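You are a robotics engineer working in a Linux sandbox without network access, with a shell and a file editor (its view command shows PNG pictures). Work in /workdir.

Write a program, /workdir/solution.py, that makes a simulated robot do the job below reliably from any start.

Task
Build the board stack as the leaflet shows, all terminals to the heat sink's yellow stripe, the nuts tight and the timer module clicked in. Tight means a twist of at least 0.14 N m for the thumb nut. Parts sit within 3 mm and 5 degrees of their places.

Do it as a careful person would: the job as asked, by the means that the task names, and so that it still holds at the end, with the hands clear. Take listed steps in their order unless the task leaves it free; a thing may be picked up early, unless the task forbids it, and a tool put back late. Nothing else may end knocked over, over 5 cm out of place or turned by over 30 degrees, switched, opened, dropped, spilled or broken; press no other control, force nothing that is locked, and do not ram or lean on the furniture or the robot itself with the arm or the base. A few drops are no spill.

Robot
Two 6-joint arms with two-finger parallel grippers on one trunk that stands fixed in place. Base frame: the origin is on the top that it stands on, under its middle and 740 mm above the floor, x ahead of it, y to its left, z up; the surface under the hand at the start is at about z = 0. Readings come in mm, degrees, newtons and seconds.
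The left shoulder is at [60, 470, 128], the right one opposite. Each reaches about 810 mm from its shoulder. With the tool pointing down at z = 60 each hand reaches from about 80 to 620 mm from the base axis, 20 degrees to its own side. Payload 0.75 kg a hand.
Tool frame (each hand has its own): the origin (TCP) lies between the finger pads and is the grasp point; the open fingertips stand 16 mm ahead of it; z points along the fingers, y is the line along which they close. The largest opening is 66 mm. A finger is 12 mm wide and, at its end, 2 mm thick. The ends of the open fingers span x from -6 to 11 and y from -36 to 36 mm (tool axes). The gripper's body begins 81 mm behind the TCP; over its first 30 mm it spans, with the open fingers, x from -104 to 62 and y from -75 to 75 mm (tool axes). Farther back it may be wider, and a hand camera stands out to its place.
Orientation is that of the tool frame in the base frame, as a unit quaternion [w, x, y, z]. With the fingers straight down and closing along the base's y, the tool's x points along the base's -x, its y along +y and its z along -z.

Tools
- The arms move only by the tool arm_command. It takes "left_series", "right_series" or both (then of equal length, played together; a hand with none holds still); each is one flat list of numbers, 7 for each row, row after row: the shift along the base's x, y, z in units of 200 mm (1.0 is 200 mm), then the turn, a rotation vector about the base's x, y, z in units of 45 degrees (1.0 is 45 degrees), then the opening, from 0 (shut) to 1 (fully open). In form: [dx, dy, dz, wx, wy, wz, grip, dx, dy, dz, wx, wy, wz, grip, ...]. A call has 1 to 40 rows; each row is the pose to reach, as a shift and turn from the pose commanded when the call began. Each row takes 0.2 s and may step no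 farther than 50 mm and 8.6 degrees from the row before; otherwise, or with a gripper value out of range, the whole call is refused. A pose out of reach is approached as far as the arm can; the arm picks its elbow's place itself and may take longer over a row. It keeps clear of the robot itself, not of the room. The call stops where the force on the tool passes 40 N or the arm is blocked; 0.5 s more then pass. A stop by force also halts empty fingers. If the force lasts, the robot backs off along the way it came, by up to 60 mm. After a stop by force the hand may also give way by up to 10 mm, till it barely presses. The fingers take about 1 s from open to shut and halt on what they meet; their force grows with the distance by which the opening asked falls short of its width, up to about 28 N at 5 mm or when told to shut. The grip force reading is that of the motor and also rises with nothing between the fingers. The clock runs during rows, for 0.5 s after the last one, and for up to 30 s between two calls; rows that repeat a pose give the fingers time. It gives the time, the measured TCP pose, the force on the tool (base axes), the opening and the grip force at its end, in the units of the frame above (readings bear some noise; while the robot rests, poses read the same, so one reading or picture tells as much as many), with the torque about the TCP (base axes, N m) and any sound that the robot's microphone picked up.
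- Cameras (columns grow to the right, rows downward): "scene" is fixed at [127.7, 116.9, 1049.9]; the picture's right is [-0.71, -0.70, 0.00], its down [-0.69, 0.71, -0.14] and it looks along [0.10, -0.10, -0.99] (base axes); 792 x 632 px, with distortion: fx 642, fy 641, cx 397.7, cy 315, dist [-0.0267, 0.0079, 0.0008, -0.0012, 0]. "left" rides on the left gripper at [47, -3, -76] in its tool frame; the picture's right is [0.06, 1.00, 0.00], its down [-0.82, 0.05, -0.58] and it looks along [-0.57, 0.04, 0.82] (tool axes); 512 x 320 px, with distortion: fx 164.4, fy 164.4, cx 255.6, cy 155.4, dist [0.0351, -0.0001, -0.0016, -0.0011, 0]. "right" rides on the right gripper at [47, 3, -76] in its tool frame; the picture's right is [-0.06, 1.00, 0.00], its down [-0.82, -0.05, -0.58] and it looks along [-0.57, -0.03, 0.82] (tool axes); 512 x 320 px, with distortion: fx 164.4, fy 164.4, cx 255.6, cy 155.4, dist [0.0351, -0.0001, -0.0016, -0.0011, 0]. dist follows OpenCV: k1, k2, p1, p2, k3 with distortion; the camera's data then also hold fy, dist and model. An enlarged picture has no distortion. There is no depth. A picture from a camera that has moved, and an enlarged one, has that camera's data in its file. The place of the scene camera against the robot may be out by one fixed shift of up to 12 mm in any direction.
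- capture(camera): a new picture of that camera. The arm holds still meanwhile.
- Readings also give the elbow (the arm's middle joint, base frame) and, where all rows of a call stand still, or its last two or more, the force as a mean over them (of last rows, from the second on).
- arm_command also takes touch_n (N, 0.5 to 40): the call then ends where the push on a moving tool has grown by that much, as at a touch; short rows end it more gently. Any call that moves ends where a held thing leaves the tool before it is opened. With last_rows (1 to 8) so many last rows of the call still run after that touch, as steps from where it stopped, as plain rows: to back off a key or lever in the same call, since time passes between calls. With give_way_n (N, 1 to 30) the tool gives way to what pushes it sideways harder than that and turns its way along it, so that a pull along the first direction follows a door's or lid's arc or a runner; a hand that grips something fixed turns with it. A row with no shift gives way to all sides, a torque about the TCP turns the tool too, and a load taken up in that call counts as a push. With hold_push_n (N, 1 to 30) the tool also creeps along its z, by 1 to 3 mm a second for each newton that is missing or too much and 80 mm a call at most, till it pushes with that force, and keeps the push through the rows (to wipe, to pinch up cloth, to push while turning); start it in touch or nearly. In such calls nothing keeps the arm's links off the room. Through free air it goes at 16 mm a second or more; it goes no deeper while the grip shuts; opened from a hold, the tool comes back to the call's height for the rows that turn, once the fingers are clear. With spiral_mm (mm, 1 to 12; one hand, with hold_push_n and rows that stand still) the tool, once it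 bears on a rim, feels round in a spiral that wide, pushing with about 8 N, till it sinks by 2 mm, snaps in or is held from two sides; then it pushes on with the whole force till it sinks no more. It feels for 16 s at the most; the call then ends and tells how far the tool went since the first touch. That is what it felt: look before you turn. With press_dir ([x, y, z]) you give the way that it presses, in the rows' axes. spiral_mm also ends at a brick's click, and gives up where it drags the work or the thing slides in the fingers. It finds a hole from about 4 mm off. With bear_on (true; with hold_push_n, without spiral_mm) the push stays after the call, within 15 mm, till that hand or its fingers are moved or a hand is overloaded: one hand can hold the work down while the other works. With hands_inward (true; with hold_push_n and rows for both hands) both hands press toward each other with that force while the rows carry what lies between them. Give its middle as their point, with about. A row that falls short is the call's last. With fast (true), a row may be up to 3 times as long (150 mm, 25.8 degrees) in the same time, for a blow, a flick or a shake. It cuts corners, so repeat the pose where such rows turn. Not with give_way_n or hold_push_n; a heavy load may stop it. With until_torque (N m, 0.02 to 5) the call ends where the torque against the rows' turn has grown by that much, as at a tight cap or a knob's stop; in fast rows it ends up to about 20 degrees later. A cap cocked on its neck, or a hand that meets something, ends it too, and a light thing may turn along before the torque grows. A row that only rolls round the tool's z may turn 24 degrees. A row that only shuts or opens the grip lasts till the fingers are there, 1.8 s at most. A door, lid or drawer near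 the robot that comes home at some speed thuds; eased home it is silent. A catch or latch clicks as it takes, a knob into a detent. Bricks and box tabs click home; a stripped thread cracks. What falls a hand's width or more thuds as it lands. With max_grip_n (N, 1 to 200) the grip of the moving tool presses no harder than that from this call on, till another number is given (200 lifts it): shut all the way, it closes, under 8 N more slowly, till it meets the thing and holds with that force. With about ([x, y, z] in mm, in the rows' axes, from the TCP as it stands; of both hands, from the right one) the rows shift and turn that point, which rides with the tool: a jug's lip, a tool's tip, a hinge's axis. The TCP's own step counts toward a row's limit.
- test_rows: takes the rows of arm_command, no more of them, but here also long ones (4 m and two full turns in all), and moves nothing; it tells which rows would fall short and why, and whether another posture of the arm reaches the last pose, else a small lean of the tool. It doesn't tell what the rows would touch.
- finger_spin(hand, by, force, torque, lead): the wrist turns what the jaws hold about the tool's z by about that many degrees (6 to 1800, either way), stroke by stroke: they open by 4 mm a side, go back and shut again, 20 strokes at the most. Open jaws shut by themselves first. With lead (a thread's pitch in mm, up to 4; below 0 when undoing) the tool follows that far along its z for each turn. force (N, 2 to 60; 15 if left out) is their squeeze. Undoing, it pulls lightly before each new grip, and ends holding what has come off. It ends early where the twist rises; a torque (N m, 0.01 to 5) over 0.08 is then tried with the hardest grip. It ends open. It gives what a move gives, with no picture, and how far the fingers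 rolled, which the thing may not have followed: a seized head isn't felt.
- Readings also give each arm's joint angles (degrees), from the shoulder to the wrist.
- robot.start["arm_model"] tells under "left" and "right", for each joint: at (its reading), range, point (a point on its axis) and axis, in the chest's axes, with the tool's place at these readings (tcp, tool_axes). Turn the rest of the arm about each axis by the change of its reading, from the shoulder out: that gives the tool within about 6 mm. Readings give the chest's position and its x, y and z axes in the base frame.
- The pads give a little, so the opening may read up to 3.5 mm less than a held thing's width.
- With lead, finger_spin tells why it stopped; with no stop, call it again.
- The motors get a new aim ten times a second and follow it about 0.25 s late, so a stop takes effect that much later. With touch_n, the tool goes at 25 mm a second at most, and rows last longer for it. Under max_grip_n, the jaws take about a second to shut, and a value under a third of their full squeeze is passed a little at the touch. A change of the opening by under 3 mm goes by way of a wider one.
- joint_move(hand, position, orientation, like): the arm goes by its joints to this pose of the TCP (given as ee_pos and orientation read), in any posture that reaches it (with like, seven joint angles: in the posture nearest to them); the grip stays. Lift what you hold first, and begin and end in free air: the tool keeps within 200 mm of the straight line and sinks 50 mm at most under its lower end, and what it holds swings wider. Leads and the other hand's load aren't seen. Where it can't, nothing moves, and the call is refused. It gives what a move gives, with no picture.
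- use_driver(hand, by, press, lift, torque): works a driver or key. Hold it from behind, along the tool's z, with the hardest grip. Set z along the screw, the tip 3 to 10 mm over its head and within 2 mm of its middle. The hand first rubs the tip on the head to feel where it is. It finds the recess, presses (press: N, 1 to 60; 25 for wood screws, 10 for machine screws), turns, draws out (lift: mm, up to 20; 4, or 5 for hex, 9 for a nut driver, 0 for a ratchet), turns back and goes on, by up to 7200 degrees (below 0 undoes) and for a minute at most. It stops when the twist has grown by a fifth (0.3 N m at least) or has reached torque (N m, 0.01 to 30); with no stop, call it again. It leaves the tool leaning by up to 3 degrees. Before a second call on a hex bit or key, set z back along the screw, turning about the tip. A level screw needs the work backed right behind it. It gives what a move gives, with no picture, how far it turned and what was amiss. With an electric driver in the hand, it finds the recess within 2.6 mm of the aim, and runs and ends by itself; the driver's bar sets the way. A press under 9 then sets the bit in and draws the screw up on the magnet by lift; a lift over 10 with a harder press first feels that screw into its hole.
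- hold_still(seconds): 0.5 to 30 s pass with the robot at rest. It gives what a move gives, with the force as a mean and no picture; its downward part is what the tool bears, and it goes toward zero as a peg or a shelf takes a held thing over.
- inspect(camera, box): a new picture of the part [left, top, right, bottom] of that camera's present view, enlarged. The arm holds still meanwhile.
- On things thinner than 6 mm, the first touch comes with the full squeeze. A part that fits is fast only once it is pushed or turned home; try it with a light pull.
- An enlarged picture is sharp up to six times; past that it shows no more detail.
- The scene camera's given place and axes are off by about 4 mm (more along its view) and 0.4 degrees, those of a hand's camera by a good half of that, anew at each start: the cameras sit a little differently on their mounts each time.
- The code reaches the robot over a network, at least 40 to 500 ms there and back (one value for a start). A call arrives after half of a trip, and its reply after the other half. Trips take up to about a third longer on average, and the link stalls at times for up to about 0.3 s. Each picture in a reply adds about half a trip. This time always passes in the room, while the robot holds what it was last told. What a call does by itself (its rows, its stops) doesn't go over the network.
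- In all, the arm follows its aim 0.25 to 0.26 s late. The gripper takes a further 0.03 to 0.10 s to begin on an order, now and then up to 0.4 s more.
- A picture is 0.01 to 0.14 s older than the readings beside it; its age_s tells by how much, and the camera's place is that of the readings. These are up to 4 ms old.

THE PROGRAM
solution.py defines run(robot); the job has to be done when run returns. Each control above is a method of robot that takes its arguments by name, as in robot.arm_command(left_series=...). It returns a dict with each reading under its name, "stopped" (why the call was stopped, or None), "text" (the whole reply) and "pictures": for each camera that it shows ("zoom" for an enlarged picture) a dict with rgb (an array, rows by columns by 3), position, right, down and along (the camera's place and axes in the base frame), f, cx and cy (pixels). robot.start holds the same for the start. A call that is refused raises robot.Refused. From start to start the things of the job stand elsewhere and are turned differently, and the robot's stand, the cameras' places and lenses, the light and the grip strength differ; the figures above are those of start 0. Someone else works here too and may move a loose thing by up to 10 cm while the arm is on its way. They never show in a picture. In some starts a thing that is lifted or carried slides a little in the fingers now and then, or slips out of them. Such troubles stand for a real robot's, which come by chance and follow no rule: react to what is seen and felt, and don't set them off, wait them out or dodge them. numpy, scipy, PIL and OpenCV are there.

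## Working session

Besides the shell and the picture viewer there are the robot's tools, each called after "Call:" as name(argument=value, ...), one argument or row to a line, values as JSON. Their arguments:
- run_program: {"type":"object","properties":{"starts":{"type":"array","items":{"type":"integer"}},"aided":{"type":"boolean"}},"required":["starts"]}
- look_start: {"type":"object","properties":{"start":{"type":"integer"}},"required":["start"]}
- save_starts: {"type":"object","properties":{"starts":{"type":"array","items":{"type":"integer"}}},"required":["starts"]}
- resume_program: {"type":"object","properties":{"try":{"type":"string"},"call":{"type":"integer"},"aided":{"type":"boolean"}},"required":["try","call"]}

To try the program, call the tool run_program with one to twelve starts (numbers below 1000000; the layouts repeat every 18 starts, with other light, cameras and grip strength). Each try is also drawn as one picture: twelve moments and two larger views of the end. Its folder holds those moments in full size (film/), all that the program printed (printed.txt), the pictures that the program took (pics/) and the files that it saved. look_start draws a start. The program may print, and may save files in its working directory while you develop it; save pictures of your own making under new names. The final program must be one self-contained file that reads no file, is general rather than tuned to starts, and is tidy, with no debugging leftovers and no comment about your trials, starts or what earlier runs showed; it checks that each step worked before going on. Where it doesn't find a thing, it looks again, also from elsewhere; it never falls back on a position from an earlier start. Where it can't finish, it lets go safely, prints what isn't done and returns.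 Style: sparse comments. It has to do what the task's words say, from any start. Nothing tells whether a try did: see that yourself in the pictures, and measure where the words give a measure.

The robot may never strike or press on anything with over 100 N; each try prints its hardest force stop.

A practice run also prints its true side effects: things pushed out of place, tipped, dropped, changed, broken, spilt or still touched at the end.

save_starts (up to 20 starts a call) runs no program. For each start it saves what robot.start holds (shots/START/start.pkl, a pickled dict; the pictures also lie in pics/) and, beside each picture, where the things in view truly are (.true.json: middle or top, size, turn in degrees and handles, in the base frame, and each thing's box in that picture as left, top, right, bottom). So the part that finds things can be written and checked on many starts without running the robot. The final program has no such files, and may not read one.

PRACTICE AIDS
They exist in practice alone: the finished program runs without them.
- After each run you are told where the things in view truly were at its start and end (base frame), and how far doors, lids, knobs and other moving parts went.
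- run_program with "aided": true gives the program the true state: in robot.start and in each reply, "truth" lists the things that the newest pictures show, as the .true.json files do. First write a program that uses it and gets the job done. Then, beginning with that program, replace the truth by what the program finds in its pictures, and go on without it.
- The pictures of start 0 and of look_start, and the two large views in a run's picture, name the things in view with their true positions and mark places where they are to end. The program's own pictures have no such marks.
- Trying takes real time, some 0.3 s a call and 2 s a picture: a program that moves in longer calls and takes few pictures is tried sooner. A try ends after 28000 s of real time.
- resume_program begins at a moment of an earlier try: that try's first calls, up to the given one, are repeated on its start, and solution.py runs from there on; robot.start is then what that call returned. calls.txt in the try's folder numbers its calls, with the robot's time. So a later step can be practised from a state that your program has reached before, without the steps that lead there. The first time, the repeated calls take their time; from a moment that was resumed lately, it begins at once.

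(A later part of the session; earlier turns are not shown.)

```bash
cd /workdir && cat src/60_job.py
```

```text
# ---------------------------------------------------------------- the job

class Job:
    def __init__(self, robot):
        self.robot = robot
        self.arms = [Arm(robot, hand) for hand in HANDS]
        self.world = self.planner = self.busy = self.focus = self.searching = self.last_try = self.overview = None
        self.clicked = False

    # ------------------------------------------------------------ getting about

    def move(self, arm, goal, opening=None):
        """Goes to goal round all known things, slowly where they are near, and sets the fingers' opening."""
        opening = arm.opening if opening is None else opening
        arm.bend()
        if opening < arm.opening - 3:
            arm.grip(opening)
        qs, rooms = self.world.route(arm, goal)
        steps = [offset(arm.chain.tool(a), arm.chain.tool(b)) for a, b in zip(qs[1:], qs)]
        paces = np.clip(2.5 * np.minimum(rooms[1:], rooms[:-1]), 12, 32 if arm.held else 60)
        s = np.cumsum([0] + [max(norm(x[:3]), 260 * norm(x[3:]), 0.01) / pace for x, pace in zip(steps, paces)])
        at = s[-1] * (1 - np.cos(np.linspace(0, np.pi, min(int(s[-1]) + 4, 36))[1:])) / 2
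        if arm.play(arm.leading(np.array([np.interp(at, s, q) for q in qs.T]).T), fast=True):
            raise Trouble("the arm was stopped on its way")
        arm.arrive(goal)
        if opening > arm.opening:
            arm.grip(opening)

    def park(self, arm):
        R = turn(EZ, -12 * SIDE[arm.hand])
        self.move(arm, pose(arm.chain.shoulder * (1, 1, 0) + R @ (250, 0, 210), R @ DOWN))

    def clear_away(self):
        if self.busy:
            self.park(self.busy)
        self.busy = None

    def travel(self, arm, goal, opening=None):
        """Moves the arm to goal, with the other one out of its way."""
        if self.busy is not arm:
            self.clear_away()
        self.busy = arm
        self.move(arm, goal, opening)

    @staticmethod
    def raised(arm, by):
        return arm.within_reach(shifted(arm.T, by * EZ))

    @staticmethod
    def aimed(arm, eye, target, yaw, share=1.0):
        """The tool's pose with the camera at eye, leant by a share of the way towards the target."""
        R = turn(EZ, yaw) @ DOWN
        R = rot(share * rotvec(swing(R @ unit((-0.17, 0, 1)), unit(target - eye)))) @ R
        return pose(eye - R @ arm.mount[:3, 3], R)

    # ------------------------------------------------------------ looking

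    def scene_colours(self, reply=None):
        picture = straightened((reply or self.robot.capture(camera="scene"))["pictures"]["scene"])
        view = View(picture, camera_pose(picture))
        return Colours(view, table_colour([view]))

    def glimpses(self):
        """Views from all the cameras, with the hands moved from place to place."""
        for x, y in ((280, 280), (200, 120), (300, 150)):
            for arm in self.arms:
                arm.glide(arm.within_reach(pose((x, SIDE[arm.hand] * y, 260), DOWN)), 30)
                yield Colours(arm.look(TABLE), arm.table)
            yield self.scene_colours()

    def prepare(self):
        pictures = {hand: straightened(self.robot.start["pictures"][hand]) for hand in HANDS}
        seen, first = [self.scene_colours(self.robot.start)], [arm.q for arm in self.arms]
        for arm in self.arms:
            view = View(pictures[arm.hand], arm.T @ arm.mount, arm.blockers())
            arm.table = table_colour([view])
            seen.append(Colours(view, arm.table))
        sink = next((T for T in map(find_sink, itertools.chain(seen, self.glimpses())) if T is not None), None)
        if sink is None:
            raise Lost("the heat sink was not found")
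        self.world = World(sink, [arm.chain.shoulder for arm in self.arms])
        self.world.leaflet = pose(sink[:3, 3] + 120 * EX, turn(EY, LEAFLET_LEAN))
        self.planner = Planner(self.world, self.arms)
        self.busy, self.focus = self.arms[1], sink[:3, 3]
        for arm in self.arms:
            if not arm.find_fingers():
                self.park(arm)
                arm.find_fingers()
            self.persist(self.calibrate, arm)
        self.world.base = pose(np.mean([arm.model.x[6:9] for arm in self.arms], 0))
        self.clear_away()
        seen = [self.scene_view()] + [Colours(View(pictures[arm.hand], T @ arm.mount, [(fingers_shape(FULL_OPENING), T, 1)]), arm.table)
                                      for arm, T in ((a, a.model.tool(q)) for a, q in zip(self.arms, first))]
        self.world.leaflet = find_leaflet(seen, sink)

    def scene_view(self):
        """The scene camera's view, lined up with the heat sink."""
        colours, world = self.scene_colours(), self.world
        view = colours.view
        fit = Fit([view], SINK, world.sink, (8, 8, 8, 0.3, 0.3, 0.3), 4, view.slide(SINK, world.sink, 16))
        if fit.share > 0.5:
            view.T = shifted(view.T, world.sink[:3, 3] - fit.T[:3, 3])
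        return colours

    def survey(self):
        """Looks over the bench from above with the arms out of the way."""
        with contextlib.suppress(Trouble):
            self.clear_away()
        self.overview = self.scene_view()
        self.world.take_in(self.overview)

    def find_fallen(self, kind):
        """Looks at what has turned up since the last survey, from the focus on, till a part of this kind shows."""
        before = self.overview
        self.survey()
        view, news = self.overview.view, filter(self.world.on_bench, self.overview.newcomers(before, kind))
        for p in sorted(news, key=lambda p: norm(p - self.focus))[:3]:
            p = view.at_height(view.project(p), self.world.landing(view, p)[2] + kind.foot + 2)
            for distance in (280, 360) if kind.is_board else (170, 220):
                with contextlib.suppress(Trouble):
                    arm, T = self.vantage(p, distance)
                    self.travel(arm, T, FULL_OPENING)
                    self.world.parts = [other for other in self.world.parts if other.kind is not kind or norm(other.p - p) > 18]
                    self.world.parts.append(Part(kind, pose(p)))
                    self.examine(arm, self.world.parts[-1], 25)
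                    self.last_try = None
                    return

    def look_round(self, arm, p, reach):
        """Looks at the table within reach of p; gives the view's colours and the parts that it shows."""
        fixed = [(shape, T, 0.5) for shape, T, _ in self.world.fixed()[:2]]
        ring = [p + turn(EZ, a) @ (reach, 0, 0) for a in range(0, 360, 30)]
        colours = Colours(arm.look(ring, fixed), arm.table)
        shown = self.world.take_in(colours)
        self.world.forget_boards(colours.view, shown)
        return colours, shown

    def vantage(self, p, distance):
        """The arm and its tool's pose for a look down on the table at p."""
        best = 25, None, None
        slants = (0, -0.45, 0.45)
        for x, y, yaw, arm in itertools.product(slants, slants, range(0, 360, 60), self.arms):
            T = self.aimed(arm, p + distance * unit((x, y, 1)), p, yaw)
            cost = arm.strain(T) + 6 * (x * x + y * y) + (arm is not self.busy) + 0.3 * abs(arm.model.angles(T)[5] - arm.q[5])
            if cost < best[0]:
                best = min(best, (cost + self.world.crowding(T, FULL_OPENING), arm, T), key=lambda option: option[0])
        if best[1] is None:
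            raise Trouble("the place is out of sight")
        return best[1:]

    def search(self):
        """Looks over the bench from above, then patch by patch from near the focus on. After each look,
        gives the doubt that a part may have by now to be worth a try."""
        world, last = self.world, self.focus
        for shift, doubt in ((0, 15), (PATCH / 2, 35)):
            self.survey()
            yield doubt
            patches = self.focus + grid_points(*[np.arange(-7, 8) * PATCH + shift] * 2)
            patches = patches[np.any([world.open_table(patches + d) for d in around((0, 0, 0), (60, 60, 0))], 0)]
            while len(patches):
                nearest = np.argmin(norm(patches - self.focus, axis=1) + 0.5 * norm(patches - last, axis=1))
                last, patches = patches[nearest], np.delete(patches, nearest, 0)
                with contextlib.suppress(Trouble):
                    arm, T = self.vantage(last, 380)
                    self.travel(arm, T, FULL_OPENING)
                    self.look_round(arm, last, 0.73 * PATCH)
                yield doubt

    def examine(self, arm, part, reach):
        """Fits the part's pose; where it has gone, gives the part of its kind that turned up nearby."""
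        world, kind, before = self.world, part.kind, part.T if part.fitted else None
        colours, shown = self.look_round(arm, part.p, kind.radius + reach)
        fit = again = None if before is None else refit(colours.view, kind, before, 3, 2 if kind.is_board else 0.4)
        if not fit or fit.share < 0.9:
            other = fit_part(colours, kind, part.T)
            fit = other if not fit or other and other.score > 1.3 * fit.score else fit
        world.parts = [p for p in world.parts if p is not part]
        needed = 0.55 + 0.07 * kind.is_round if part in shown or fit is again else 0.68 + 0.1 * kind.is_round
        if fit and fit.share > needed and not world.mounted(fit.T):
            part.T, part.fitted = fit.T, True
            world.parts = [part] + [p for p in world.parts if p.fitted or not part.covers(p)]
            return colours
        world.mistakes.append((kind, part.p))
        if part not in shown:
            self.move(arm, self.raised(arm, max(part.p[2] + 150 - arm.T[2, 3], 0)), FULL_OPENING)
            self.look_round(arm, part.p, 130)
        raise Mistake(f"the {kind.name} was not where it was expected")

    def sight_sink(self, arm, doubt):
        """Looks at the heat sink, which may seem doubt mm off, and learns from it where the hand is."""
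        world = self.world
        arm.wait(0.5)
        view = arm.look(apply(world.sink, np.vstack([around((0, 0, 0), (100 + doubt, 55 + doubt, 0)),
                                                     around((0, 0, STUD_TOP), (66 + doubt, 25 + doubt, 0))])),
                        [(world.stack, world.sink, 1.5)])
        fit = fit_sink(view, world.sink, doubt)
        if fit.share > 0.7 and fit.count > 60:
            arm.model.learn(arm.q, fit, world.sink)
            return True
        return False

    def calibrate(self, arm):
        side, centre, sightings = SIDE[arm.hand], self.world.sink[:3, 3], 0
        for eye, roll in 3 * (((-40, 90, 300), 0), ((-50, 30, 250), -100), ((-20, 60, 270), 70), ((-60, 270, 330), 0)):
            yaw = side * roll + heading(centre - arm.chain.shoulder) * (roll != 0)
            self.travel(arm, arm.within_reach(self.aimed(arm, centre + np.multiply(eye, (1, side, 1)), centre, yaw, 0.7)))
            sightings += self.sight_sink(arm, (50, 24, 14, 12)[sightings])
            if sightings == 4:
                return
        raise Trouble("the heat sink was not made out from the hand")

    # ------------------------------------------------------------ picking up

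    def choose(self, kind, goal):
        """The loose part of this kind that is handiest for the goal."""
        def cost(part):
            far = [[max(norm((p - arm.chain.shoulder)[:2]) - 470, 0) / 45 for p in (part.p, goal[:3, 3])]
                   for arm in self.arms]
            lying, in_the_way = part.T[2, 2] < 0.8, part.fitted and self.world.headroom(part.p[None]) > 0
            return self.world.doubt(part) + min(np.square(far).sum(1).min(), 14) + 6 * lying - 20 * in_the_way

        for doubt in itertools.chain([15], self.searching):
            if any(p.kind is kind and self.world.doubt(p) < doubt for p in self.world.parts):
                break
        parts = [p for p in self.world.parts if p.kind is kind]
        if not parts:
            raise Lost(f"no {kind.name} was found")
        return min(parts, key=cost)

    def plan(self, part, goal, colours=None):
        def clutter(tool, gap):
            cost = sum(14 * np.exp(-np.square(offset(tool, bad) / (30, 30, 30, 0.5, 0.5, 0.5)).sum()) for bad in part.bad_holds)
            if not colours:
                return cost
            tips = [(FINGERTIP[0] + x, side * (gap / 2 + y), FINGERTIP[2]) for x in (-6, 0, 6) for y in (-2, 3) for side in (-1, 1)]
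            X = apply(tool, tips)
            return cost + np.nansum(colours.share(colours.dark, X) * np.clip((17 - X[:, 2]) / 8, 0, 1)) / 3

        move = self.planner.best(part, goal, clutter)
        if move.cost > 90 and (part.fitted or not move.arm):
            raise Trouble(f"the {part.kind.name} cannot be reached")
        return move

    def pick_up(self, part, goal):
        """Takes the part with a hold that suits its goal, or else a stop on the way there."""
        kind, move = part.kind, self.plan(part, goal)
        for _ in range(3):
            arm = move.arm
            back = (75 if kind.is_board else 55) * unit(EZ - move.pick[:3, 2])
            self.travel(arm, self.world.hover(arm, shifted(move.pick, back)), FULL_OPENING)
            colours = self.examine(arm, part, 38)
            move = self.plan(part, goal, colours)
            if move.arm is arm:
                break
        opening, T = min(move.width + kind.room, FULL_OPENING), part.T
        way = T[:3, 2] if kind.is_board else EZ
        arm = move.arm
        part.bad_holds.append(move.pick)
        self.travel(arm, shifted(move.pick, 27 * way), opening)
        arm.settle(shifted(move.pick, 25 * way))
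        self.examine(arm, part, 12)
        if norm(part.p - T[:3, 3]) > 8 or abs(part.T[:3, 2] @ T[:3, 2]) < 0.97:
            raise Mistake(f"the {kind.name} has moved")
        pick = shifted(move.pick, part.p - T[:3, 3]) if kind.is_round else part.T @ inv(T) @ move.pick
        arm.descend(shifted(pick, way))
        for higher in (0, 1, 2.5):
            if arm.reach(shifted(pick, higher * way), (2.2, 2.2, 2.5)) > 2:
                raise Trouble(f"the fingers did not get round the {kind.name}")
            arm.grip(0)
            if arm.gap < move.width + 2.5:
                break
            arm.grip(opening)
        if not -4.5 < arm.gap - move.width < 2.5:
            raise Trouble(f"the fingers missed the {kind.name}")
        part.bad_holds.pop()
        self.world.parts.remove(part)
        part.home, part.T = part.T, inv(arm.T) @ part.T
        part.T[1, 3] -= apply(part.T, kind.grip)[1]
        arm.held = part
        overlap = 8 - arm.zone_gap(apply(part.home, kind.hull)).min()
        if overlap > 0:
            arm.glide(shifted(arm.T, 1.3 * overlap * unit((arm.T[:3, 3] - arm.chain.shoulder) * (1, 1, 0)) + 5 * EZ), 8)
        arm.glide(self.raised(arm, max(45, self.world.headroom(apply(part.home, kind.hull)))))
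        return move

    def check_hold(self, arm):
        """Measures how the part sits in the fingers."""
        part, kind = arm.held, arm.held.kind
        view = arm.look(apply(arm.T @ part.T, kind.hull * (1 + 7 / kind.radius)))
        view.blockers = [view.blockers[0], (SINK, self.world.sink, 0.5)]
        pivot, fit = arm.T @ pose(apply(part.T, kind.grip)), refit(view, kind, arm.T @ part.T, 3)
        for doubt, swings in ((3, (-5, 5, -11, 11)), (8, (0, -10, 10, -20, 20, -30, 30)), (3, (0, -5, 5))):
            fits = [refit(view, kind, pivot @ pose(R=turn(EY, a)) @ inv(pivot) @ fit.T, doubt, 5) for a in swings]
            best = max(fit, *fits, key=lambda f: f.score * (1.15 if f is fit else 1))
            if best is fit and fit.share > 0.8:
                break
            fit = best
        if fit.share < 0.55:
            raise Trouble(f"the {kind.name} does not sit right in the fingers")
        part.T = inv(arm.T) @ fit.T

    def let_go(self, arm, room, height):
        arm.held = None
        if arm.gap > 2:  # fingers shut on nothing would sweep things aside as they open
            arm.grip(min(arm.gap + room, FULL_OPENING))
        clear = arm.within_reach(shifted(arm.T, (height - arm.T[2, 3]) * EZ))
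        if not arm.glide(clear, 20):
            arm.arrive(clear)
        if arm.T[2, 3] < height - 9:
            arm.glide(clear)

    def set_down(self, arm, rest):
        """Lays the held part down in the given pose, to take it anew."""
        part = arm.held
        self.travel(arm, arm.within_reach(shifted(rest, 30 * EZ) @ inv(part.T)))
        with contextlib.suppress(Trouble):
            self.check_hold(arm)
        arm.line_up(shifted(rest, 12 * EZ) @ inv(part.T), 2)
        arm.glide(shifted(rest, -EZ) @ inv(part.T), 4)
        part.T = arm.T @ part.T
        self.let_go(arm, 14, arm.T[2, 3] + 35)
        self.world.parts.append(part)

    # ------------------------------------------------------------ building

    def pinpoint(self, arm, kind, goal):
        """The goal, corrected by a close look at the socket or at a stud."""
        if kind is TIMER:
            board = goal @ inv(TIMER_SEAT)
            fit = refit(arm.look(apply(board, BLUE.hull * 1.05), [(SINK, self.world.sink, 0)]), BLUE, board, 2)
            return fit.T @ TIMER_SEAT if fit.share > 0.6 else goal
        tips = apply(self.world.sink, [(x, y, STUD_TOP) for x, y in STUDS])
        tips = tips[norm((tips - goal[:3, 3])[:, :2], axis=1) < kind.radius]
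        view = arm.look(np.vstack([around(tip, 10) for tip in tips]))
        starts, reach = ([centred(view, PAD, tips[0], 4)], 0.8) if kind is NUT else (tips, 3)
        shifts = [shift for shift in [centred(view, STUD_TIP, p, reach) for p in starts] - tips if shift.any()]
        return shifted(goal, np.median(shifts, 0)) if shifts else goal

    def approaches(self, arm, tool, goal, entry):
        """Try after try, brings the held part to rest just over its way in, entry mm over its goal,
        and gives the tool's pose with the part at the goal."""
        part, kind = arm.held, arm.held.kind
        over = arm.within_reach(shifted(tool, (entry + (42 if kind is NUT else 32)) * EZ))
        self.travel(arm, over)
        for attempt, aside in enumerate((0, 0, EX, -EX, EY, -EY)):
            self.check_hold(arm)
            place = self.pinpoint(arm, kind, goal) if attempt or kind in (NUT, TIMER) else goal
            if kind.is_round:
                R = tool[:3, :3] @ part.T[:3, :3]
                place = pose(place[:3, 3], swing(R[:, 2] * np.sign(R[2, 2]), EZ) @ R)
            end = shifted(place, aside) @ inv(part.T)
            planned, needed = (self.planner.awkwardness(arm, T, entry + 8, arm.gap + 12) for T in (tool, end))
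            if kind is NUT:
                askew = needed == np.inf or abs(part.p[0] - 3) > 3.2 or angle(part.T[:3, 2], -EZ) > 6
            else:
                askew = needed > planned + 10 and angle(end[:3, 2], tool[:3, 2]) > 5
            if askew:
                raise Trouble(f"the {kind.name} sits askew in the fingers")
            arm.line_up(shifted(end, (entry + 9) * EZ), 0.9 if kind is SPACER else 0.65)
            yield end
            arm.glide(over)
        raise Trouble(f"the {kind.name} would not go on")

    def stack_up(self, arm, tool, goal):
        part = arm.held
        entry = STUD_TOP + part.kind.foot - goal[2, 3]
        for end in self.approaches(arm, tool, goal, entry):
            arm.glide(shifted(end, (entry - 7) * EZ), 4)
            if arm.T[2, 3] < end[2, 3] + entry - 3.5:
                arm.glide(shifted(end, EZ), 10, touch_n=12)
            for _ in range(2):
                if arm.T[2, 3] > end[2, 3] + 6:
                    arm.seek(6, 2.5)
            if arm.T[2, 3] < end[2, 3] + 6:
                if part.kind.is_board:
                    return
                self.check_hold(arm)
                if norm(offset(arm.T @ part.T, goal)[:3] * (1, 1, 0.2)) < 3.5:
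                    return

    def nut_seating(self, arm, stud):
        """How far the held nut has come down on the stud, and how far it is off its axis."""
        self.check_hold(arm)
        p = apply(arm.T, arm.held.p)
        depth = STUD_TOP + NUT.foot - p[2]
        if depth < -4:
            raise Trouble("something is on the stud")
        return depth, norm(p[:2] - stud[:2])

    def start_nut(self, arm, tool, goal):
        """Sets the nut on its stud's chamfer and turns it, bearing on it, so that the thread takes it."""
        q, entry = arm.model.angles(tool), STUD_TOP + NUT.foot - goal[2, 3]
        q[5] = arm.chain.limits[5, 0] + np.radians(25)
        tool = arm.model.tool(q)
        tool = shifted(tool, goal[:3, 3] - apply(tool, arm.held.p + 3 * EX))
        for attempt, end in enumerate(self.approaches(arm, tool, goal, entry)):
            stud = apply(end, arm.held.p)
            arm.glide(shifted(end, (entry - 3.5) * EZ), 4)
            depth, aside = self.nut_seating(arm, stud)
            seated = depth > (0.35 if aside < 2 else 0.75) and aside < 4.5
            if not seated and attempt < 2:
                continue
            arm.spin(310)
            depth, aside = self.nut_seating(arm, stud)
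            if depth > 0.75 and aside < 4.5 or seated and aside < 2.5:
                return
            if not seated:
                arm.glide(self.raised(arm, 12))
            arm.spin(-320)

    def tighten(self, goal):
        """Runs a started nut down and twists it tight."""
        def cost(wrench):
            poses = [shifted(wrench.at(a), rise * EZ) for a in range(-50, 51, 20) for rise in (0, 27)]
            return (wrench.arm is not self.busy) + max(wrench.arm.strain(T) + self.world.crowding(T, 30) for T in poses)

        wrench = min((Wrench(arm, goal, flip) for arm in self.arms for flip in (0, 180)), key=cost)
        arm, over = wrench.arm, shifted(wrench.at(Wrench.REACH), 27 * EZ)
        self.travel(arm, over, 34)
        nut = self.confirm(arm, NUT, goal, (6, 0))
        wrench.axis[:2, 3] = nut[:2, 3]
        wrench.engage()
        wrench.run_down(min(nut[2, 3] - goal[2, 3], 6) / PITCH)
        tight = wrench.make_tight()
        self.let_go(arm, 8, over[2, 3])
        if self.confirm(arm, NUT, goal, (0, 3))[2, 3] > goal[2, 3] + 2.5 or not tight:
            raise Trouble("the thumb nut is not tight")

    def plug_in(self, arm, tool, goal):
        for end in self.approaches(arm, tool, goal, 6):
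            arm.sounds.clear()
            arm.glide(shifted(end, EZ), 3)
            arm.seek(20, 3)
            self.clicked = "snap" in str(arm.sounds) or "click" in str(arm.sounds)
            if self.clicked:
                return
            self.check_hold(arm)
            if norm(offset(arm.T @ arm.held.T, goal)[:3]) < 4.8:
                return

    def press_home(self, goal):
        """Presses on the timer with shut fingers, unless it has clicked already."""
        if self.clicked:
            return
        tools = [goal @ pose(TIMER.top * EZ, turn(EZ, yaw) @ DOWN) @ pose(-FINGERTIP) for yaw in range(0, 360, 45)]
        arm, tool = min(itertools.product(self.arms, tools), key=lambda option: self.planner.awkwardness(*option, 25, 40))
        self.travel(arm, shifted(tool, 25 * EZ), 8)
        arm.line_up(shifted(tool, 15 * EZ), 1.5)
        arm.sounds.clear()
        arm.glide(tool, 4)
        arm.bear_down(28, 15)
        self.clicked = "snap" in str(arm.sounds) or "click" in str(arm.sounds)
        arm.glide(shifted(tool, 25 * EZ))
        arm.grip(40)
        if self.confirm(arm, TIMER, goal)[2, 3] > goal[2, 3] + 1 and not self.clicked:
            raise Trouble("the timer module has not clicked in")

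    def confirm(self, arm, kind, goal, rises=(0,)):
        """The pose of the part at its goal, or risen from it by so much."""
        world = self.world
        view = arm.look(apply(goal, kind.hull * (1 + 12 / kind.radius)), [(SINK, world.sink, 0), (world.stack, world.sink, -0.5)])
        fit = max((refit(view, kind, shifted(goal, rise * EZ), 2) for rise in rises), key=lambda f: f.share)
        if len(rises) > 1:
            fit = Fit([view], kind.shape, fit.T, (12, 12, 12, 2, 2, 4), 0.7)
        x, y, z = fit.T[:3, 3] - goal[:3, 3]
        seen = fit.share > (0.78 if kind is NUT else 0.66) and fit.count > 24 and Colours(view, arm.table).matches(kind, fit.T)
        if not (seen and np.hypot(x, y) < 4.5 and -5 < z < max(rises) + 4):
            raise Trouble(f"the {kind.name} is not in its place")
        return fit.T

    def in_place(self, kind, goal):
        """Looks whether the last try left the part at its goal, from where the hand is and from elsewhere."""
        arm, put, self.last_try = self.last_try.arm, self.last_try.put, None
        poses = [arm.within_reach(pose((*put[:2, 3], STUD_TOP + height), turn(EZ, roll) @ put[:3, :3]))
                 for height, roll in ((50, 0), (80, 70), (80, -70))]
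        for T in [None] * int(norm((arm.T - poses[0])[:3, 3]) < 35) + [T for T in poses if arm.strain(T) < np.inf]:
            with contextlib.suppress(Trouble):
                if T is not None:
                    self.travel(arm, T, FULL_OPENING)
                self.confirm(arm, kind, goal, {NUT: (6,), TIMER: (0, 3)}.get(kind, (0,)))
                return True
        return False

    def fetch(self, kind, goal):
        """Gets a loose part of this kind to the goal."""
        if self.last_try and self.in_place(kind, goal):
            return
        part = self.choose(kind, goal)
        part.tries += 1
        for _ in range(4):
            move = self.pick_up(part, goal)
            if not move.stopover:
                break
            self.set_down(move.arm, at_rest(kind, move.put @ part.T))
        else:
            raise Trouble(f"the {kind.name} cannot be brought to its place")
        self.last_try = move
        {NUT: self.start_nut, TIMER: self.plug_in}.get(kind, self.stack_up)(move.arm, move.put, goal)
        self.let_go(move.arm, 12, max(STUD_TOP, move.arm.T[2, 3]) + 34)
        if not self.in_place(kind, goal):
            raise Slip(kind)

    def recover(self, trouble):
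        """Frees the hand and lifts it; after a slip, looks where the part has gone."""
        arm = self.busy
        if arm is None or isinstance(trouble, Mistake):
            return
        arm.wait(1)
        height = max(arm.T[2, 3] + max(10, self.world.headroom(around(arm.T[:3, 3], 25))), 70)
        if arm.held:
            arm.glide(shifted(arm.T, (height - arm.T[2, 3]) * EZ))
            self.set_down(arm, self.planner.refuge(arm))
        elif arm.T[2, 3] < 170:
            self.let_go(arm, 12, height)
        if isinstance(trouble, Slip):
            self.focus, self.searching = arm.T[:3, 3] * (1, 1, 0), self.search()
            self.find_fallen(trouble.kind)

    def persist(self, step, *arguments):
        """Does the step, and again after a trouble, a few times."""
        troubles, last = 0, None
        while True:
            try:
                if last:
                    self.recover(last)
                return step(*arguments)
            except (Trouble, self.robot.Refused) as trouble:
                troubles, last = troubles + (0.25 if isinstance(trouble, Mistake) else 1), trouble
                if troubles > 5:
                    raise

    def install(self, kind, at):
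        goal, self.searching = self.world.sink @ pose(at), self.search()
        self.survey()
        self.persist(self.fetch, kind, goal)
        self.world.stack.include(kind.shape, at)
        if kind in (NUT, TIMER):
            self.persist(self.tighten if kind is NUT else self.press_home, goal)
        else:
            self.sight_sink(self.busy, 4)

    def withdraw(self, finished):
        """Lays down what is held and takes the hands away."""
        for _ in range(3):
                if not finished:
                    self.recover(None)
                return self.clear_away()


def steps():
    """The leaflet's steps: each part's kind and its place on the heat sink."""
    z = STANDOFF_TOP
    for board, small in ((TAN, SPACER), (GREEN, SPACER), (BLUE, NUT)):
        z += PCB
        yield board, (0, 0, z)
        for x, y in STUDS:
            yield small, (x, y, z + small.foot)
        z += SPACER_LENGTH * (small is SPACER)
    yield TIMER, (0, SOCKET_Y, z + TIMER_SEAT[2, 3])


def run(robot):
    job, todo = Job(robot), list(steps())
    try:
        job.prepare()
        while todo:
            job.install(*todo[0])
            del todo[0]
    except Exception as reason:
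        print(f"Stopped, as {reason}. Not done: {', '.join(kind.name for kind, _ in todo)}.")
    job.withdraw(not todo)
```

```bash
cd /workdir && cat src/50_world.py; cat tmp/t3.py tmp/t2.py; cat dev/hooks.py dev/exp1.py dev/fake.py
```

```text
# ---------------------------------------------------------------- the workplace

class World:
    """What is known of the table: the fixed things, the stack so far and the loose parts."""

    def __init__(self, sink, shoulders):
        self.sink, self.stack, self.leaflet = sink, Shape(), None
        self.stands, self.base = stands_shape(shoulders), pose()
        self.parts, self.mistakes = [], []
        self.bare = np.zeros(len(TABLE), bool)

    def fixed(self):
        """Shapes with their poses and the distance to keep from them."""
        return [(SINK, self.sink, 2), (self.stack, self.sink, 2), (LEAFLET, self.leaflet, 14),
                (self.stands, self.base, 12), (WALL, self.sink, 25)]

    def possible(self, view, X):
        """Whether something seen at these points can be a loose part."""
        hidden = [shape.hides(apply(inv(T), X), apply(inv(T), view.T[:3, 3]), 0) for shape, T, _ in self.fixed()]
        return self.open_table(X) & ~np.any(hidden, 0)

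    def on_bench(self, X):
        return (np.abs(apply(inv(self.sink), X)[..., :2]) + 25 < BENCH_HALF).all(-1)

    def open_table(self, X):
        back, aside, _ = apply(inv(self.leaflet), X).T
        return self.on_bench(X) & ((back < -12) | (np.abs(aside) > 212 + back / 5))

    def take_in(self, colours):
        """Brings the loose parts up to date with a view; gives those that it shows."""
        view, shown = colours.view, []
        bare = colours.share(colours.bare, TABLE)
        self.bare = np.where(np.isnan(bare), self.bare, bare == 1)
        for new in colours.parts(lambda X: self.possible(view, X)):
            same = [p for p in self.parts if p.kind is new.kind and p not in shown]
            apart = [norm(view.at_height(view.project(new.p), p.p[2]) - p.p) for p in same]
            if same and min(apart) < (45 if new.kind.is_board else 18):
                old = same[np.argmin(apart)]
                if not old.fitted or min(apart) > (16 if new.kind.is_board else 6):
                    old.T, old.fitted = new.T, False
                new = old
            elif not any(p.kind.radius > new.kind.radius and p.hides(new.p, view) for p in self.parts):
                self.parts.append(new)
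            else:
                continue
            shown.append(new)
        self.parts = [p for p in self.parts if p.fitted or p in shown or not any(other.covers(p) for other in shown)]
        return shown

    def forget_boards(self, view, shown):
        """Drops the boards guessed at that the view would show whole, but does not."""
        self.parts = [p for p in self.parts if p.fitted or p in shown
                      or not (p.kind.is_board and view.shows(apply(p.T, p.kind.hull)).all())]

    def mounted(self, T):
        """Whether a part at T is one of the stack, or sits on a stud."""
        p = apply(inv(self.sink), T[:3, 3])
        return self.stack.depth(p[None])[0] < 2 or norm(STUDS - p[:2], axis=1).min() < 5

    def landing(self, view, p):
        """Where the view's line of sight to the table at p first comes down on something."""
        X = np.array([view.at_height(view.project(p), z) for z in range(120, 0, -3)])
        things = [f[:2] for f in self.fixed()[:2]] + [(part.kind.shape, part.T) for part in self.parts if part.kind.is_board]
        touches = np.any([shape.depth(apply(inv(T), X)) < 1.5 for shape, T in things], 0)
        return X[touches.argmax()] if touches.any() else p

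    def doubt(self, part):
        wrong = sum(kind is part.kind and norm((p - part.p)[:2]) < 15 for kind, p in self.mistakes)
        return 6 * part.tries + (0 if part.fitted else 1 + 20 * wrong)

    def gaps(self, tool, balls, but=None):
        """How far the tool's balls are from each thing nearby, with the distance wanted."""
        balls = np.c_[apply(tool, balls[:, :3]), balls[:, 3]]
        near = [p for p in self.parts if p is not but
                and (norm(balls[:, :3] - p.p, axis=1) - balls[:, 3]).min() < p.kind.radius + 20]
        things = self.fixed() + [(p.kind.shape, p.T, 5) for p in near]
        gaps = [((shape.depth(apply(inv(T), balls[:, :3])) - balls[:, 3]).min(), wanted) for shape, T, wanted in things]
        bulky = balls[:, 3] > 12
        return np.array(gaps + [((balls[bulky, 2] - balls[bulky, 3]).min(), 22)])

    def crowding(self, T, gap, but=None):
        """A cost for the gripper being near other things."""
        have, wanted = self.gaps(T, gripper_balls(round(gap)), but).T
        return (6 * np.clip(1 - have / wanted, 0, 1) ** 2 + 6 * np.maximum(-have, 0)).sum()

    def headroom(self, X):
        """How far these points must rise to clear the studs, if they are over the heat sink."""
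        over = SINK.depth(apply(inv(self.sink), X * (1, 1, 0))) < 5
        return STUD_TOP + 20 - X[:, 2].min() if over.any() else 0

    def hover(self, arm, T):
        """The nearest pose at or over T that is in reach and has room for the open fingers."""
        def room(over):
            return min(self.gaps(over, gripper_balls(FULL_OPENING))[:, 0].min(), 12)

        best = max((arm.within_reach(shifted(T, rise * EZ)) for rise in range(0, 120, 10)), key=room)
        if room(best) < -4:
            raise Trouble("there is no room for the hand")
        return best

    def route(self, arm, goal):
        """Joint angles along an arc to goal that keeps clear of everything known, and the room at each."""
        balls = gripper_balls(round(arm.gap))
        if arm.held:
            balls = np.vstack([balls, np.c_[apply(arm.held.T, arm.held.kind.hull), np.zeros(len(arm.held.kind.hull))]])

        def room(T):
            X = apply(T, balls[:, :3])
            return np.array([self.gaps(T, balls)[:, 0].min(), X[:, 2].min(), min(arm.zone_room(T), arm.zone_gap(X[2:]).min())])

        start, q = arm.T, arm.model.angles(goal)
        distance = norm(goal[:3, 3] - start[:3, 3])
        length = max(distance, 230 * np.abs(q - arm.q).max())
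        s = np.linspace(0, 1, int(length / 22) + 4)
        swung = np.array([arm.model.tool(arm.q + k * (q - arm.q)) for k in s])
        growth = distance * np.array([0.3, 1.0, 0.3])
        needed = np.minimum((22, 64, 30), np.minimum(room(start) + np.outer(s, growth), room(goal) + np.outer(1 - s, growth)) - 2)
        line = start[:3, 3] + np.outer(s, goal[:3, 3] - start[:3, 3])
        inward = unit((arm.chain.shoulder - line) * (1, 1, 0))
        best = -np.inf, None, None
        least_rise = min(norm((goal - start)[:2, 3]) / 4, 35) * (line[:, 2].min() < 180)
        bulges = itertools.product(least_rise + np.array([0, 30, 70, 120]), (0, 40, 100, 180, -30, -70), (0, 50, 110))
        for rise, pull, ahead in sorted(bulges, key=norm):
            X = line if pull >= 0 else swung[:, :3, 3]
            X = X + (rise * EZ + (pull if pull >= 0 else pull + 30) * inward + ahead * EX) * np.sqrt(4 * s * (1 - s))[:, None]
            path = [pose(p, T[:3, :3]) for p, T in zip(X, swung)]
            qs = np.array([arm.model.angles(T) for T in path])
            if np.abs(np.diff(qs, axis=0)).max() > 0.8 or qs[1:, 2].min() < 0.3:
                continue
            if min(map(arm.chain.room, qs)) < min(3, arm.chain.room(arm.q), arm.chain.room(q)) - 0.5:
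                continue
            rooms = np.array([room(T) for T in path])
            spare = (rooms - needed).min()
            if spare > best[0]:
                best = spare, qs, rooms[:, 0]
            if spare >= 0:
                break
        if best[0] < -14:
            raise Trouble("there is no free way for the arm")
        return best[1:]

    def free_spots(self, reach):
        """Places on the table with nothing within reach mm."""
        columns = len(np.unique(TABLE[:, 0]))
        bare = cv2.medianBlur(self.bare.reshape(-1, columns).astype(np.uint8), 3)
        clear = cv2.distanceTransform(np.pad(bare, 1), cv2.DIST_L2, 3)[1:-1, 1:-1] * CELL > reach
        X = TABLE.reshape(-1, columns, 3)[::4, ::4][clear[::4, ::4]]
        for shape, T in [f[:2] for f in self.fixed()] + [(p.kind.shape, p.T) for p in self.parts]:
            X = X[shape.depth(apply(inv(T), X)) > reach]
        return X[X[:, 0] > 20]


def grasp(kind, T, spin, lean):
    """The tool's pose on a part at T: spun about the part's axis, leaning about the line of closing."""
    R = T[:3, :3] @ turn(EZ, spin) @ turn(EY, lean) @ DOWN
    pads = FINGERTIP - (0.8, 0, 5)
    point = kind.grip * (1, 1, np.cos(np.radians(lean))) if kind is SPACER else kind.grip
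    point = point + kind.is_board * 0.06 * abs(lean) * EZ
    tool = pose(apply(T, point) - R @ pads, R)
    floor = apply(T, kind.hull)[:, 2].min() + 2
    return shifted(tool, EZ * max(floor - apply(tool, around(FINGERTIP, (5, 0, 0)))[:, 2].min(), 0))


def at_rest(kind, T):
    """The pose nearest to T in which a part rests on the table."""
    R = T[:3, :3]
    if kind.is_round and abs(R[2, 2]) < 0.7:
        R = swing(R[:, 2], unit(R[:, 2] * (1, 1, 0))) @ R
    else:
        up = R[:, 2 if kind.is_board else np.abs(R[2]).argmax()]
        R = swing(up * np.sign(up[2]), EZ) @ R
    return pose((*T[:2, 3], -(kind.hull @ R[2]).min()), R)


def equivalent_poses(kind, T):
    """The poses that a part at T cannot be told from; a round part lying down gets a level y axis."""
    if kind.is_round and abs(T[2, 2]) < 0.8:
        y = unit(np.cross(EZ, T[:3, 2]))
        T = pose(T[:3, 3], np.c_[np.cross(y, T[:3, 2]), y, T[:3, 2]])
    return [T, T @ pose(R=turn(EY, 180))] if kind is SPACER else [T]


class Move:
    """A way to carry a part: the arm and its tool's pose at either end."""

    def __init__(self, cost=np.inf, arm=None, pick=None, put=None, width=0, stopover=False):
        self.cost, self.arm, self.pick, self.put, self.width, self.stopover = cost, arm, pick, put, width, stopover

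    def __lt__(self, other):
        return self.cost < other.cost


class Planner:
    def __init__(self, world, arms):
        self.world, self.arms = world, arms

    def awkwardness(self, arm, tool, rise, gap, but=None):
        """A cost for working with the tool at this pose, and so far above it."""
        high = shifted(tool, rise * EZ)
        cost = max(arm.strain(tool), arm.strain(high))
        if cost < np.inf:
            cost += self.world.crowding(tool, gap, but) + self.world.crowding(high, gap, but) / 2
        return cost

    def holds(self, arm, part, T, lean, rise):
        """For each spin with which the arm can hold the part at T and lift it by rise: cost, spin, tool pose."""
        kind, found = part.kind, []
        gap = min(kind.widths[1] + kind.room, FULL_OPENING)
        for spin in kind.spins:
            tool = grasp(kind, T, spin, lean)
            if tool[2, 2] < -0.4 and abs(tool[2, 1]) < (0.2 if kind.is_round else 0.5):
                found.append((self.awkwardness(arm, tool, rise, gap, part), spin, tool))
        return [hold for hold in found if hold[0] < np.inf]

    def direct(self, part, T, goal, clutter=lambda tool, gap: 0):
        """The best way to bring the part from T to goal in one grasp."""
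        kind, best = part.kind, Move()
        on_stack = goal[2, 3] > SINK_TOP
        rise = max(STUD_TOP + kind.foot - goal[2, 3], 6) + 8 if on_stack else 20
        tilts = [angle(P[:3, 2], EZ) for P in (T, goal)]
        middle = 45 * round(sum(min(t, 180 - t) if kind is SPACER else t for t in tilts) / 90)
        leans = [middle + d for d in ((0, 10, -10, 20, -20) if middle else (0, 10, 20, 30))]
        if kind is NUT and on_stack:
            leans = [0]
        for lean, sign, arm in itertools.product(leans, (1, -1), self.arms):
            base = ((lean - middle) / 16) ** 2
            if kind is SPACER:  # seen end on, its tilt in the fingers cannot be measured
                base += (max(22 - angle(turn(EY, sign * lean) @ DOWN @ (arm.mount[:3, 3] - FINGERTIP), EZ), 0) / 6) ** 2
            if base + 1 >= best.cost or (lean, sign) == (0, -1):
                continue
            picks = [hold for P in equivalent_poses(kind, T) for hold in self.holds(arm, part, P, sign * lean, 30)]
            puts = self.holds(arm, part, goal, sign * lean, rise) if picks else []
            rolls = [arm.chain.limits[5, 0] if kind is NUT and on_stack else arm.model.angles(tool)[5] for _, _, tool in puts]
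            for first, spin, pick in picks:
                width, roll = kind.width(turn(EZ, spin)[:, 1]), arm.model.angles(pick)[5]
                first += base + clutter(pick, width + kind.room) + 0.4 * abs(roll - arm.q[5])
                for (second, end_spin, put), end_roll in zip(puts, rolls):
                    cost = first + second + 0.3 * abs(end_roll - roll)
                    if cost < best.cost and (kind.is_round or spin == end_spin):
                        best = Move(cost, arm, pick, put, width)
        return best

    def handy_spots(self, kind, giver, taker):
        """A few free spots where one arm can lay a part down and the other, or the same, can take it."""
        spots = self.world.free_spots(kind.radius + 24)
        there, back = (norm((spots - arm.chain.shoulder)[:, :2], axis=1) for arm in (giver, taker))
        cost = (np.maximum(there - 480, 0) / 70) ** 2 + (np.maximum(np.abs(back - 410) - 50, 0) / 40) ** 2
        cost += (norm(spots - self.world.sink[:3, 3], axis=1) / 450) ** 6
        for shape, T, _ in self.world.fixed():
            cost += (np.maximum(110 - shape.depth(apply(inv(T), spots + 20 * EZ)), 0) / 50) ** 2
        for _ in range(3):
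            if np.isfinite(cost).any():
                spot = spots[cost.argmin()]
                cost[norm(spots - spot, axis=1) < 70] = np.inf
                yield spot

    def stopovers(self, part, goal):
        """Poses on the table that bring the part nearer to its goal, or more upright."""
        kind = part.kind
        if part.T[2, 2] < -0.7 and kind is not SPACER:
            R, yaws = turn(EY, 90), range(0, 360, 30)
        else:
            R, yaws = np.eye(3), [0] if kind.is_round else range(0, 360, 45)
        giver, taker = (min(self.arms, key=lambda arm: norm(arm.chain.shoulder - p)) for p in (part.p, goal[:3, 3]))
        return [at_rest(kind, pose(spot, turn(EZ, yaw) @ R)) for spot in self.handy_spots(kind, giver, taker) for yaw in yaws]

    def by_the_ends(self, part, clutter):
        """The best way to take a part that has rolled against something by its ends, and lay it in the open."""
        kind, best = part.kind, Move()
        across, width = pose(part.p - 3 * EZ, turn(EZ, heading(part.T[:3, 2]) + 90)), kind.foot + kind.top
        for arm in self.arms:
            spots = list(self.handy_spots(kind, arm, arm))
            for spin, lean in itertools.product((0, 180), range(-30, 31, 10)):
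                pick, gap = grasp(kind, across, spin, lean), width + kind.room
                cost = 25 + (lean / 16) ** 2 + self.awkwardness(arm, pick, 30, gap, part) + clutter(pick, gap)
                for spot, yaw in itertools.product(spots, range(0, 360, 60)) if cost < best.cost else ():
                    put = pose(spot, turn(EZ, yaw)) @ shifted(pick, -part.p * (1, 1, 0))
                    best = min(best, Move(cost + self.awkwardness(arm, put, 20, gap), arm, pick, put, width, True))
        return best

    def refuge(self, arm):
        """The handiest pose in which to lay the held part down again."""
        part = arm.held
        rests = [at_rest(part.kind, pose(spot, turn(EZ, yaw) @ (arm.T @ part.T)[:3, :3]))
                 for spot in self.handy_spots(part.kind, arm, arm) for yaw in range(0, 360, 30)]
        return min([part.home, *rests], key=lambda T: self.awkwardness(arm, T @ inv(part.T), 30, arm.gap + 14)
                   + 0.4 * abs(arm.model.angles(T @ inv(part.T))[5] - arm.q[5]) + 3 * (T is part.home))

    def best(self, part, goal, clutter):
        best = self.direct(part, part.T, goal, clutter)
        for stop in self.stopovers(part, goal) if best.cost > 16 else ():
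            move = self.direct(part, part.T, stop, clutter)
            if move.cost + 10 < best.cost:
                onward = goal if stop[2, 2] > 0.7 else pose((*stop[:2, 3], part.kind.foot))
                move.cost += 10 + self.direct(part, stop, onward).cost
                move.stopover = True
                best = min(best, move)
        if best.cost > 25 and part.kind.is_round and abs(part.T[2, 2]) < 0.3:
            best = min(best, self.by_the_ends(part, clutter))
        return best


import sys; sys.path.insert(0,'/workdir/dev')
from tools import *
def rp(r,h):
    w,x,y,z=r[h+'_orientation'];return pose(r[h+'_ee_pos'],Rotation.from_quat([x,y,z,w]).as_matrix())
for d in sorted(glob.glob('/workdir/runs/032*')):
    LOG,VIEWS,st=pickle.load(open(d+'/log.pkl','rb'))
    for h in HANDS:
        m0=inv(rp(LOG[0][2],h))@camera_pose(LOG[0][2]['pictures'][h]);X=[]
        for c,(n,k,r) in enumerate(LOG):
            if n=='inspect' and k['camera']==h and h+'_ee_pos' in LOG[c-1][2]:
                X.append(offset(inv(rp(LOG[c-1][2],h))@camera_pose(r['pictures']['zoom'])@inv(m0),pose()))
        X=np.array(X);X[:,3:]*=57.3
        print(d[-2:],h[0],np.median(X,0),(1.48*np.median(np.abs(X-np.median(X,0)),0)))
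print({k:v for k,v in LOG[0][2]['pictures']['left'].items() if k!='rgb'})
import sys; sys.path.insert(0,'/workdir/dev')
from fake import *
run=sys.argv[1];step=int(sys.argv[2])
LOG,VIEWS,st=pickle.load(open(f'/workdir/runs/{run}/log.pkl','rb'));M={m['call']:m for m in VIEWS};j=fake(run,step)
goal=apply(j.world.sink,list(steps())[step][1]);hp=None
for c in range(int(sys.argv[3]),int(sys.argv[4])):
    n,k,r=LOG[c]
    if c in M:
        a=j.arms[HANDS.index(M[c]['hand'])];a.q=M[c]['q'];hp=M[c]['held'][1][:3,3]
    else: a.note(r)
    t=[t['centre'] for t in r['truth'] if 'nut' in t['name'] and t['centre'][2]>95]
    print(c,n[:4],r.get('t'),(apply(a.T,hp)-goal).round(1),np.degrees(a.q).round(2),t[:1],r.get(a.hand+'_ft_force'))

# ================================================================ DEV ONLY
import pickle, time, os
np.set_printoptions(precision=2, suppress=True, linewidth=220)
LOG = []
CLOCK = [0.0]
LINES = []
def say(*a):
    LINES.append(f"{CLOCK[0]:6.1f} c{len(LOG)-1} " + " ".join(f"{x:.2f}" if isinstance(x, float) else str(x) for x in a))
def deg(x): return np.r_[x[:3], np.degrees(x[3:])]
class Spy:
    def __init__(s, robot):
        s.robot, s.start, s.Refused = robot, robot.start, robot.Refused
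        LOG.append(('start', {}, robot.start))
    def __getattr__(s, name):
        def call(**k):
            if CLOCK[0] > 2300 and not hasattr(Spy, 'late'):
                Spy.late = True
                raise Lost('dev time limit')
            r = getattr(s.robot, name)(**k)
            LOG.append((name, k, r))
            if 't' in r: CLOCK[0] = r['t']
            if r.get('stopped'): say('STOPPED', name, r['stopped'])
            if any('out of reach' in key for key in r): say('STOPPED short', [v for key, v in r.items() if 'out of reach' in key])
            for l in r['text'].split('\n'):
                if l.startswith(('sound', 'heard')): say('SOUND', l)
            return r
        return call
VIEWS = []
def wrap_method(cls, name, after):
    if not hasattr(cls, name): return
    old = getattr(cls, name)
    def new(self, *a, **k):
        r = old(self, *a, **k)
        after(self, r, *a, **k)
        return r
    setattr(cls, name, new)
def _looked(arm, view, *a, **k):
    view.call = len(LOG) - 1
    VIEWS.append(dict(call=view.call, hand=arm.hand, T=view.T, tool=arm.T, gap=arm.gap, table=arm.table, held=arm.held and (arm.held.kind.name, arm.held.T.copy()), q=arm.q))
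wrap_method(Arm, 'look', _looked)
wrap_method(Calibration, 'learn', lambda m, r, q, fit, sink: say('sink', fit.share, fit.count, 'off', deg(offset(fit.T, sink)), 'res', deg(offset(m.sightings[-1][1], m.tool(q)))))
wrap_method(Arm, 'find_fingers', lambda a, r: say('fingers', a.hand, r, a.mount[:3, 3] - a.stated_mount[:3, 3]))
wrap_method(Arm, 'settle', lambda a, r, goal, *x, **k: say('  settle', deg(offset(a.T, goal)).round(1), 'elbow', int(np.degrees(a.q[2]))))
wrap_method(Arm, 'glide', lambda a, r, goal, *x, **k: say('  glide', deg(offset(a.T, goal)).round(1), 'F', a.reply[a.hand + '_ft_force'], 'gap', a.gap))
wrap_method(Job, 'move', lambda j, r, arm, goal, *x, **k: say('  move', arm.hand, goal[:3, 3].round(), deg(offset(arm.T, goal))))
def finish(job):
    state = dict(arms=[(a.model.x, a.model.sightings, a.mount, a.table) for a in job.arms], sink=job.world and job.world.sink, leaflet=job.world and job.world.leaflet)
    pickle.dump((LOG, VIEWS, state), open('log.pkl', 'wb'))
    open('say.txt', 'w').write('\n'.join(LINES) + '\n')
def tr(r):
    return ' '.join(f"{t['name'][:3]}{t['centre']}t{t.get('tilt')}" for t in r.get('truth', []))
def near_truth(p):
    for n, k, r in LOG[::-1][:3]:
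        th = r.get('truth') or []
        if th:
            t = min(th, key=lambda t: norm(np.array(t['centre']) - p))
            return f"TRUTH {t['name']} {t['centre']} yaw {t['yaw']} tilt {t.get('tilt')}"
    return ''
def P(T): return f"{T[:3, 3].round(1)} yaw {heading(T[:3, 0]):.1f} tilt {angle(T[:3, 2], EZ):.1f}"
FITS = []
LASTFIT = []
def shares():
    s = ' '.join(LASTFIT); LASTFIT.clear(); return s
_refit, _fit_part = refit, fit_part
def refit(view, kind, T, *a, **k):
    f = _refit(view, kind, T, *a, **k)
    FITS.append((getattr(view, 'call', 0), kind.name, f.T, f.share))
    LASTFIT.append(f'{f.share:.2f}/{f.count}')
    return f
def fit_part(c, kind, T, *a, **k):
    f = _fit_part(c, kind, T, *a, **k)
    FITS.append((getattr(c.view, 'call', 0), kind.name, f.T if f else T, f.share if f else 0))
    say('  fit_part', kind.name, *((f.share, f.count, P(f.T)) if f else ('NONE', P(T))), near_truth(T[:3, 3]))
    return f
wrap_method(Job, 'plan', lambda j, m, part, *a: say('  plan', part.kind.name, part.p.round(), m.arm.hand, float(m.cost), 'stopover' * m.stopover, 'leans', int(angle(m.pick[:3, 2], -EZ)), int(angle(m.put[:3, 2], -EZ)), m.put[:3, 3].round()))
wrap_method(Arm, 'grip', lambda a, r, g, *x, **k: say('  grip', float(g), '->', a.gap, a.reply[a.hand + '_gripper_force']))
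wrap_method(Job, 'prepare', lambda j, r: say('PREPARED', P(j.world.sink), 'leaflet', P(j.world.leaflet), *[f'{p.kind.name[:3]}{p.p[:2].round()}' for p in j.world.parts]))
wrap_method(World, 'take_in', lambda w, r, c: say('  saw', *[f'{p.kind.name[:3]}{p.p[:2].round()}' for p in r]))
wrap_method(Job, 'scene_view', lambda j, r: say('SCENE'))
wrap_method(Job, 'pinpoint', lambda j, r, arm, kind, goal: say('  pinpoint', deg(offset(r, goal))))
wrap_method(Job, 'check_hold', lambda j, r, arm: say('  held', arm.held.p, 'tilt', angle(arm.held.T[:3, 2], -EZ), 'z', float((arm.T @ arm.held.T)[2, 3]), shares()[:40]))
wrap_method(Job, 'confirm', lambda j, r, arm, kind, goal, *a: say('  confirmed', deg(offset(r, goal)), shares()))
wrap_method(Job, 'examine', lambda j, r, arm, part, *a: say('  examined', P(part.T), shares(), near_truth(part.p)))

wrap_method(Arm, 'spin', lambda a, r, plan, **k: say('  roll', a.T[:3, 3], 'Tz', a.reply[a.hand + '_ft_torque'][2], 'gap', a.gap, near_truth(a.T[:3, 3] - 10 * EZ)))
_twist = Wrench.twist
def twist(w):
    arm = w.arm; n = len(LOG); r = _twist(w)
    say('  twist', float(r), [x[2][arm.hand + '_ft_torque'][2] for x in LOG[n:]], LOG[-2][2][arm.hand + '_gripper_force'], LOG[-2][2][arm.hand + '_finger_gap'])
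    return r
Wrench.twist = twist
wrap_method(Wrench, 'sweep', lambda w, r, plan, **k: len(plan) > 3 and say('  sweep', len(plan), (inv(w.arm.T) @ w.axis)[:3, 3].round(1), int(heading((inv(w.axis) @ w.arm.T)[:3, 0])), 'Tz', w.arm.torque, 'gap', w.arm.gap, near_truth(w.arm.T[:3, 3] - 10 * EZ)))
_recover = Job.recover
def recover(self, trouble, *a, **k):
    say('TROUBLE', repr(trouble), shares())
    return _recover(self, trouble, *a, **k)
Job.recover = recover
KINDS = {k.name: k for k in (TAN, GREEN, BLUE, SPACER, NUT, TIMER)}
SNAPS = {}
def snapshot(job):
    w = job.world
    return pickle.dumps(dict(arms=[(a.model.x, a.model.sightings, a.mount, a.stated_mount, a.table, a.sent, a.opening, {k: v for k, v in a.lens.items() if k != 'rgb'}, a.chain.__dict__) for a in job.arms], sink=w.sink, leaflet=w.leaflet, base=w.base, bare=np.packbits(w.bare),
        parts=[(p.kind.name, p.T, p.fitted) for p in w.parts], busy=job.busy and job.busy.hand))
_install = Job.install
def install(self, kind, at):
    n = list(steps()).index((kind, at))
    SNAPS[n] = (len(LOG) - 1, snapshot(self))
    say('STEP', n, kind.name, at)
    _install(self, kind, at)
    say('DONE', n, kind.name)
Job.install = install
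def finish(job):
    state = dict(arms=[(a.model.x, a.model.sightings, a.mount, a.table) for a in job.arms], sink=job.world and job.world.sink, leaflet=job.world and job.world.leaflet, fits=FITS, snaps=SNAPS)
    pickle.dump((LOG, VIEWS, state), open('log.pkl', 'wb'))
    open('say.txt', 'w').write('\n'.join(LINES) + '\n')
wrap_method(Colours, 'newcomers', lambda c, r, before, kind: say('  newcomers', kind.name, *[p[:2].round() for p in r]))
def run(robot):
    import traceback
    resumed = 'restore' in globals()
    job = restore(Spy(robot)) if resumed else Job(Spy(robot))
    todo = list(steps())[STEP if resumed else 0:][:globals().get('COUNT', 16)]
    try:
        try:
            if not resumed: job.prepare()
            while todo:
                job.install(*todo[0])
                del todo[0]
                if CLOCK[0] > 2400: raise Lost('dev time limit')
        except (Trouble, Lost) as e:
            say('FAILED', repr(e)); print('FAILED', repr(e), len(todo))
        job.withdraw(not todo)
    except Exception as e:
        say(traceback.format_exc()[-1200:])
        print(repr(e))
    finally:
        finish(job)
from tools import *
import re,base64
KINDS = {k.name: k for k in (TAN, GREEN, BLUE, SPACER, NUT, TIMER)}
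def fake(run,step):
    LOG,_,st=pickle.load(open(f'/workdir/runs/{run}/log.pkl','rb'))
    call,snap=st['snaps'][step]
    src=open('/workdir/dev/mkresume.py').read()
    src=src[src.index('def restore'):src.rindex("''')")].replace("{run < '012'}",'False')
    g=dict(globals());g.update(SNAP=pickle.loads(snap),STEP=step);exec(src,g)
    class R: start=[x[2] for x in LOG[:call+1] if 'left_ee_pos' in x[2]][-1]
    return g['restore'](R)
```

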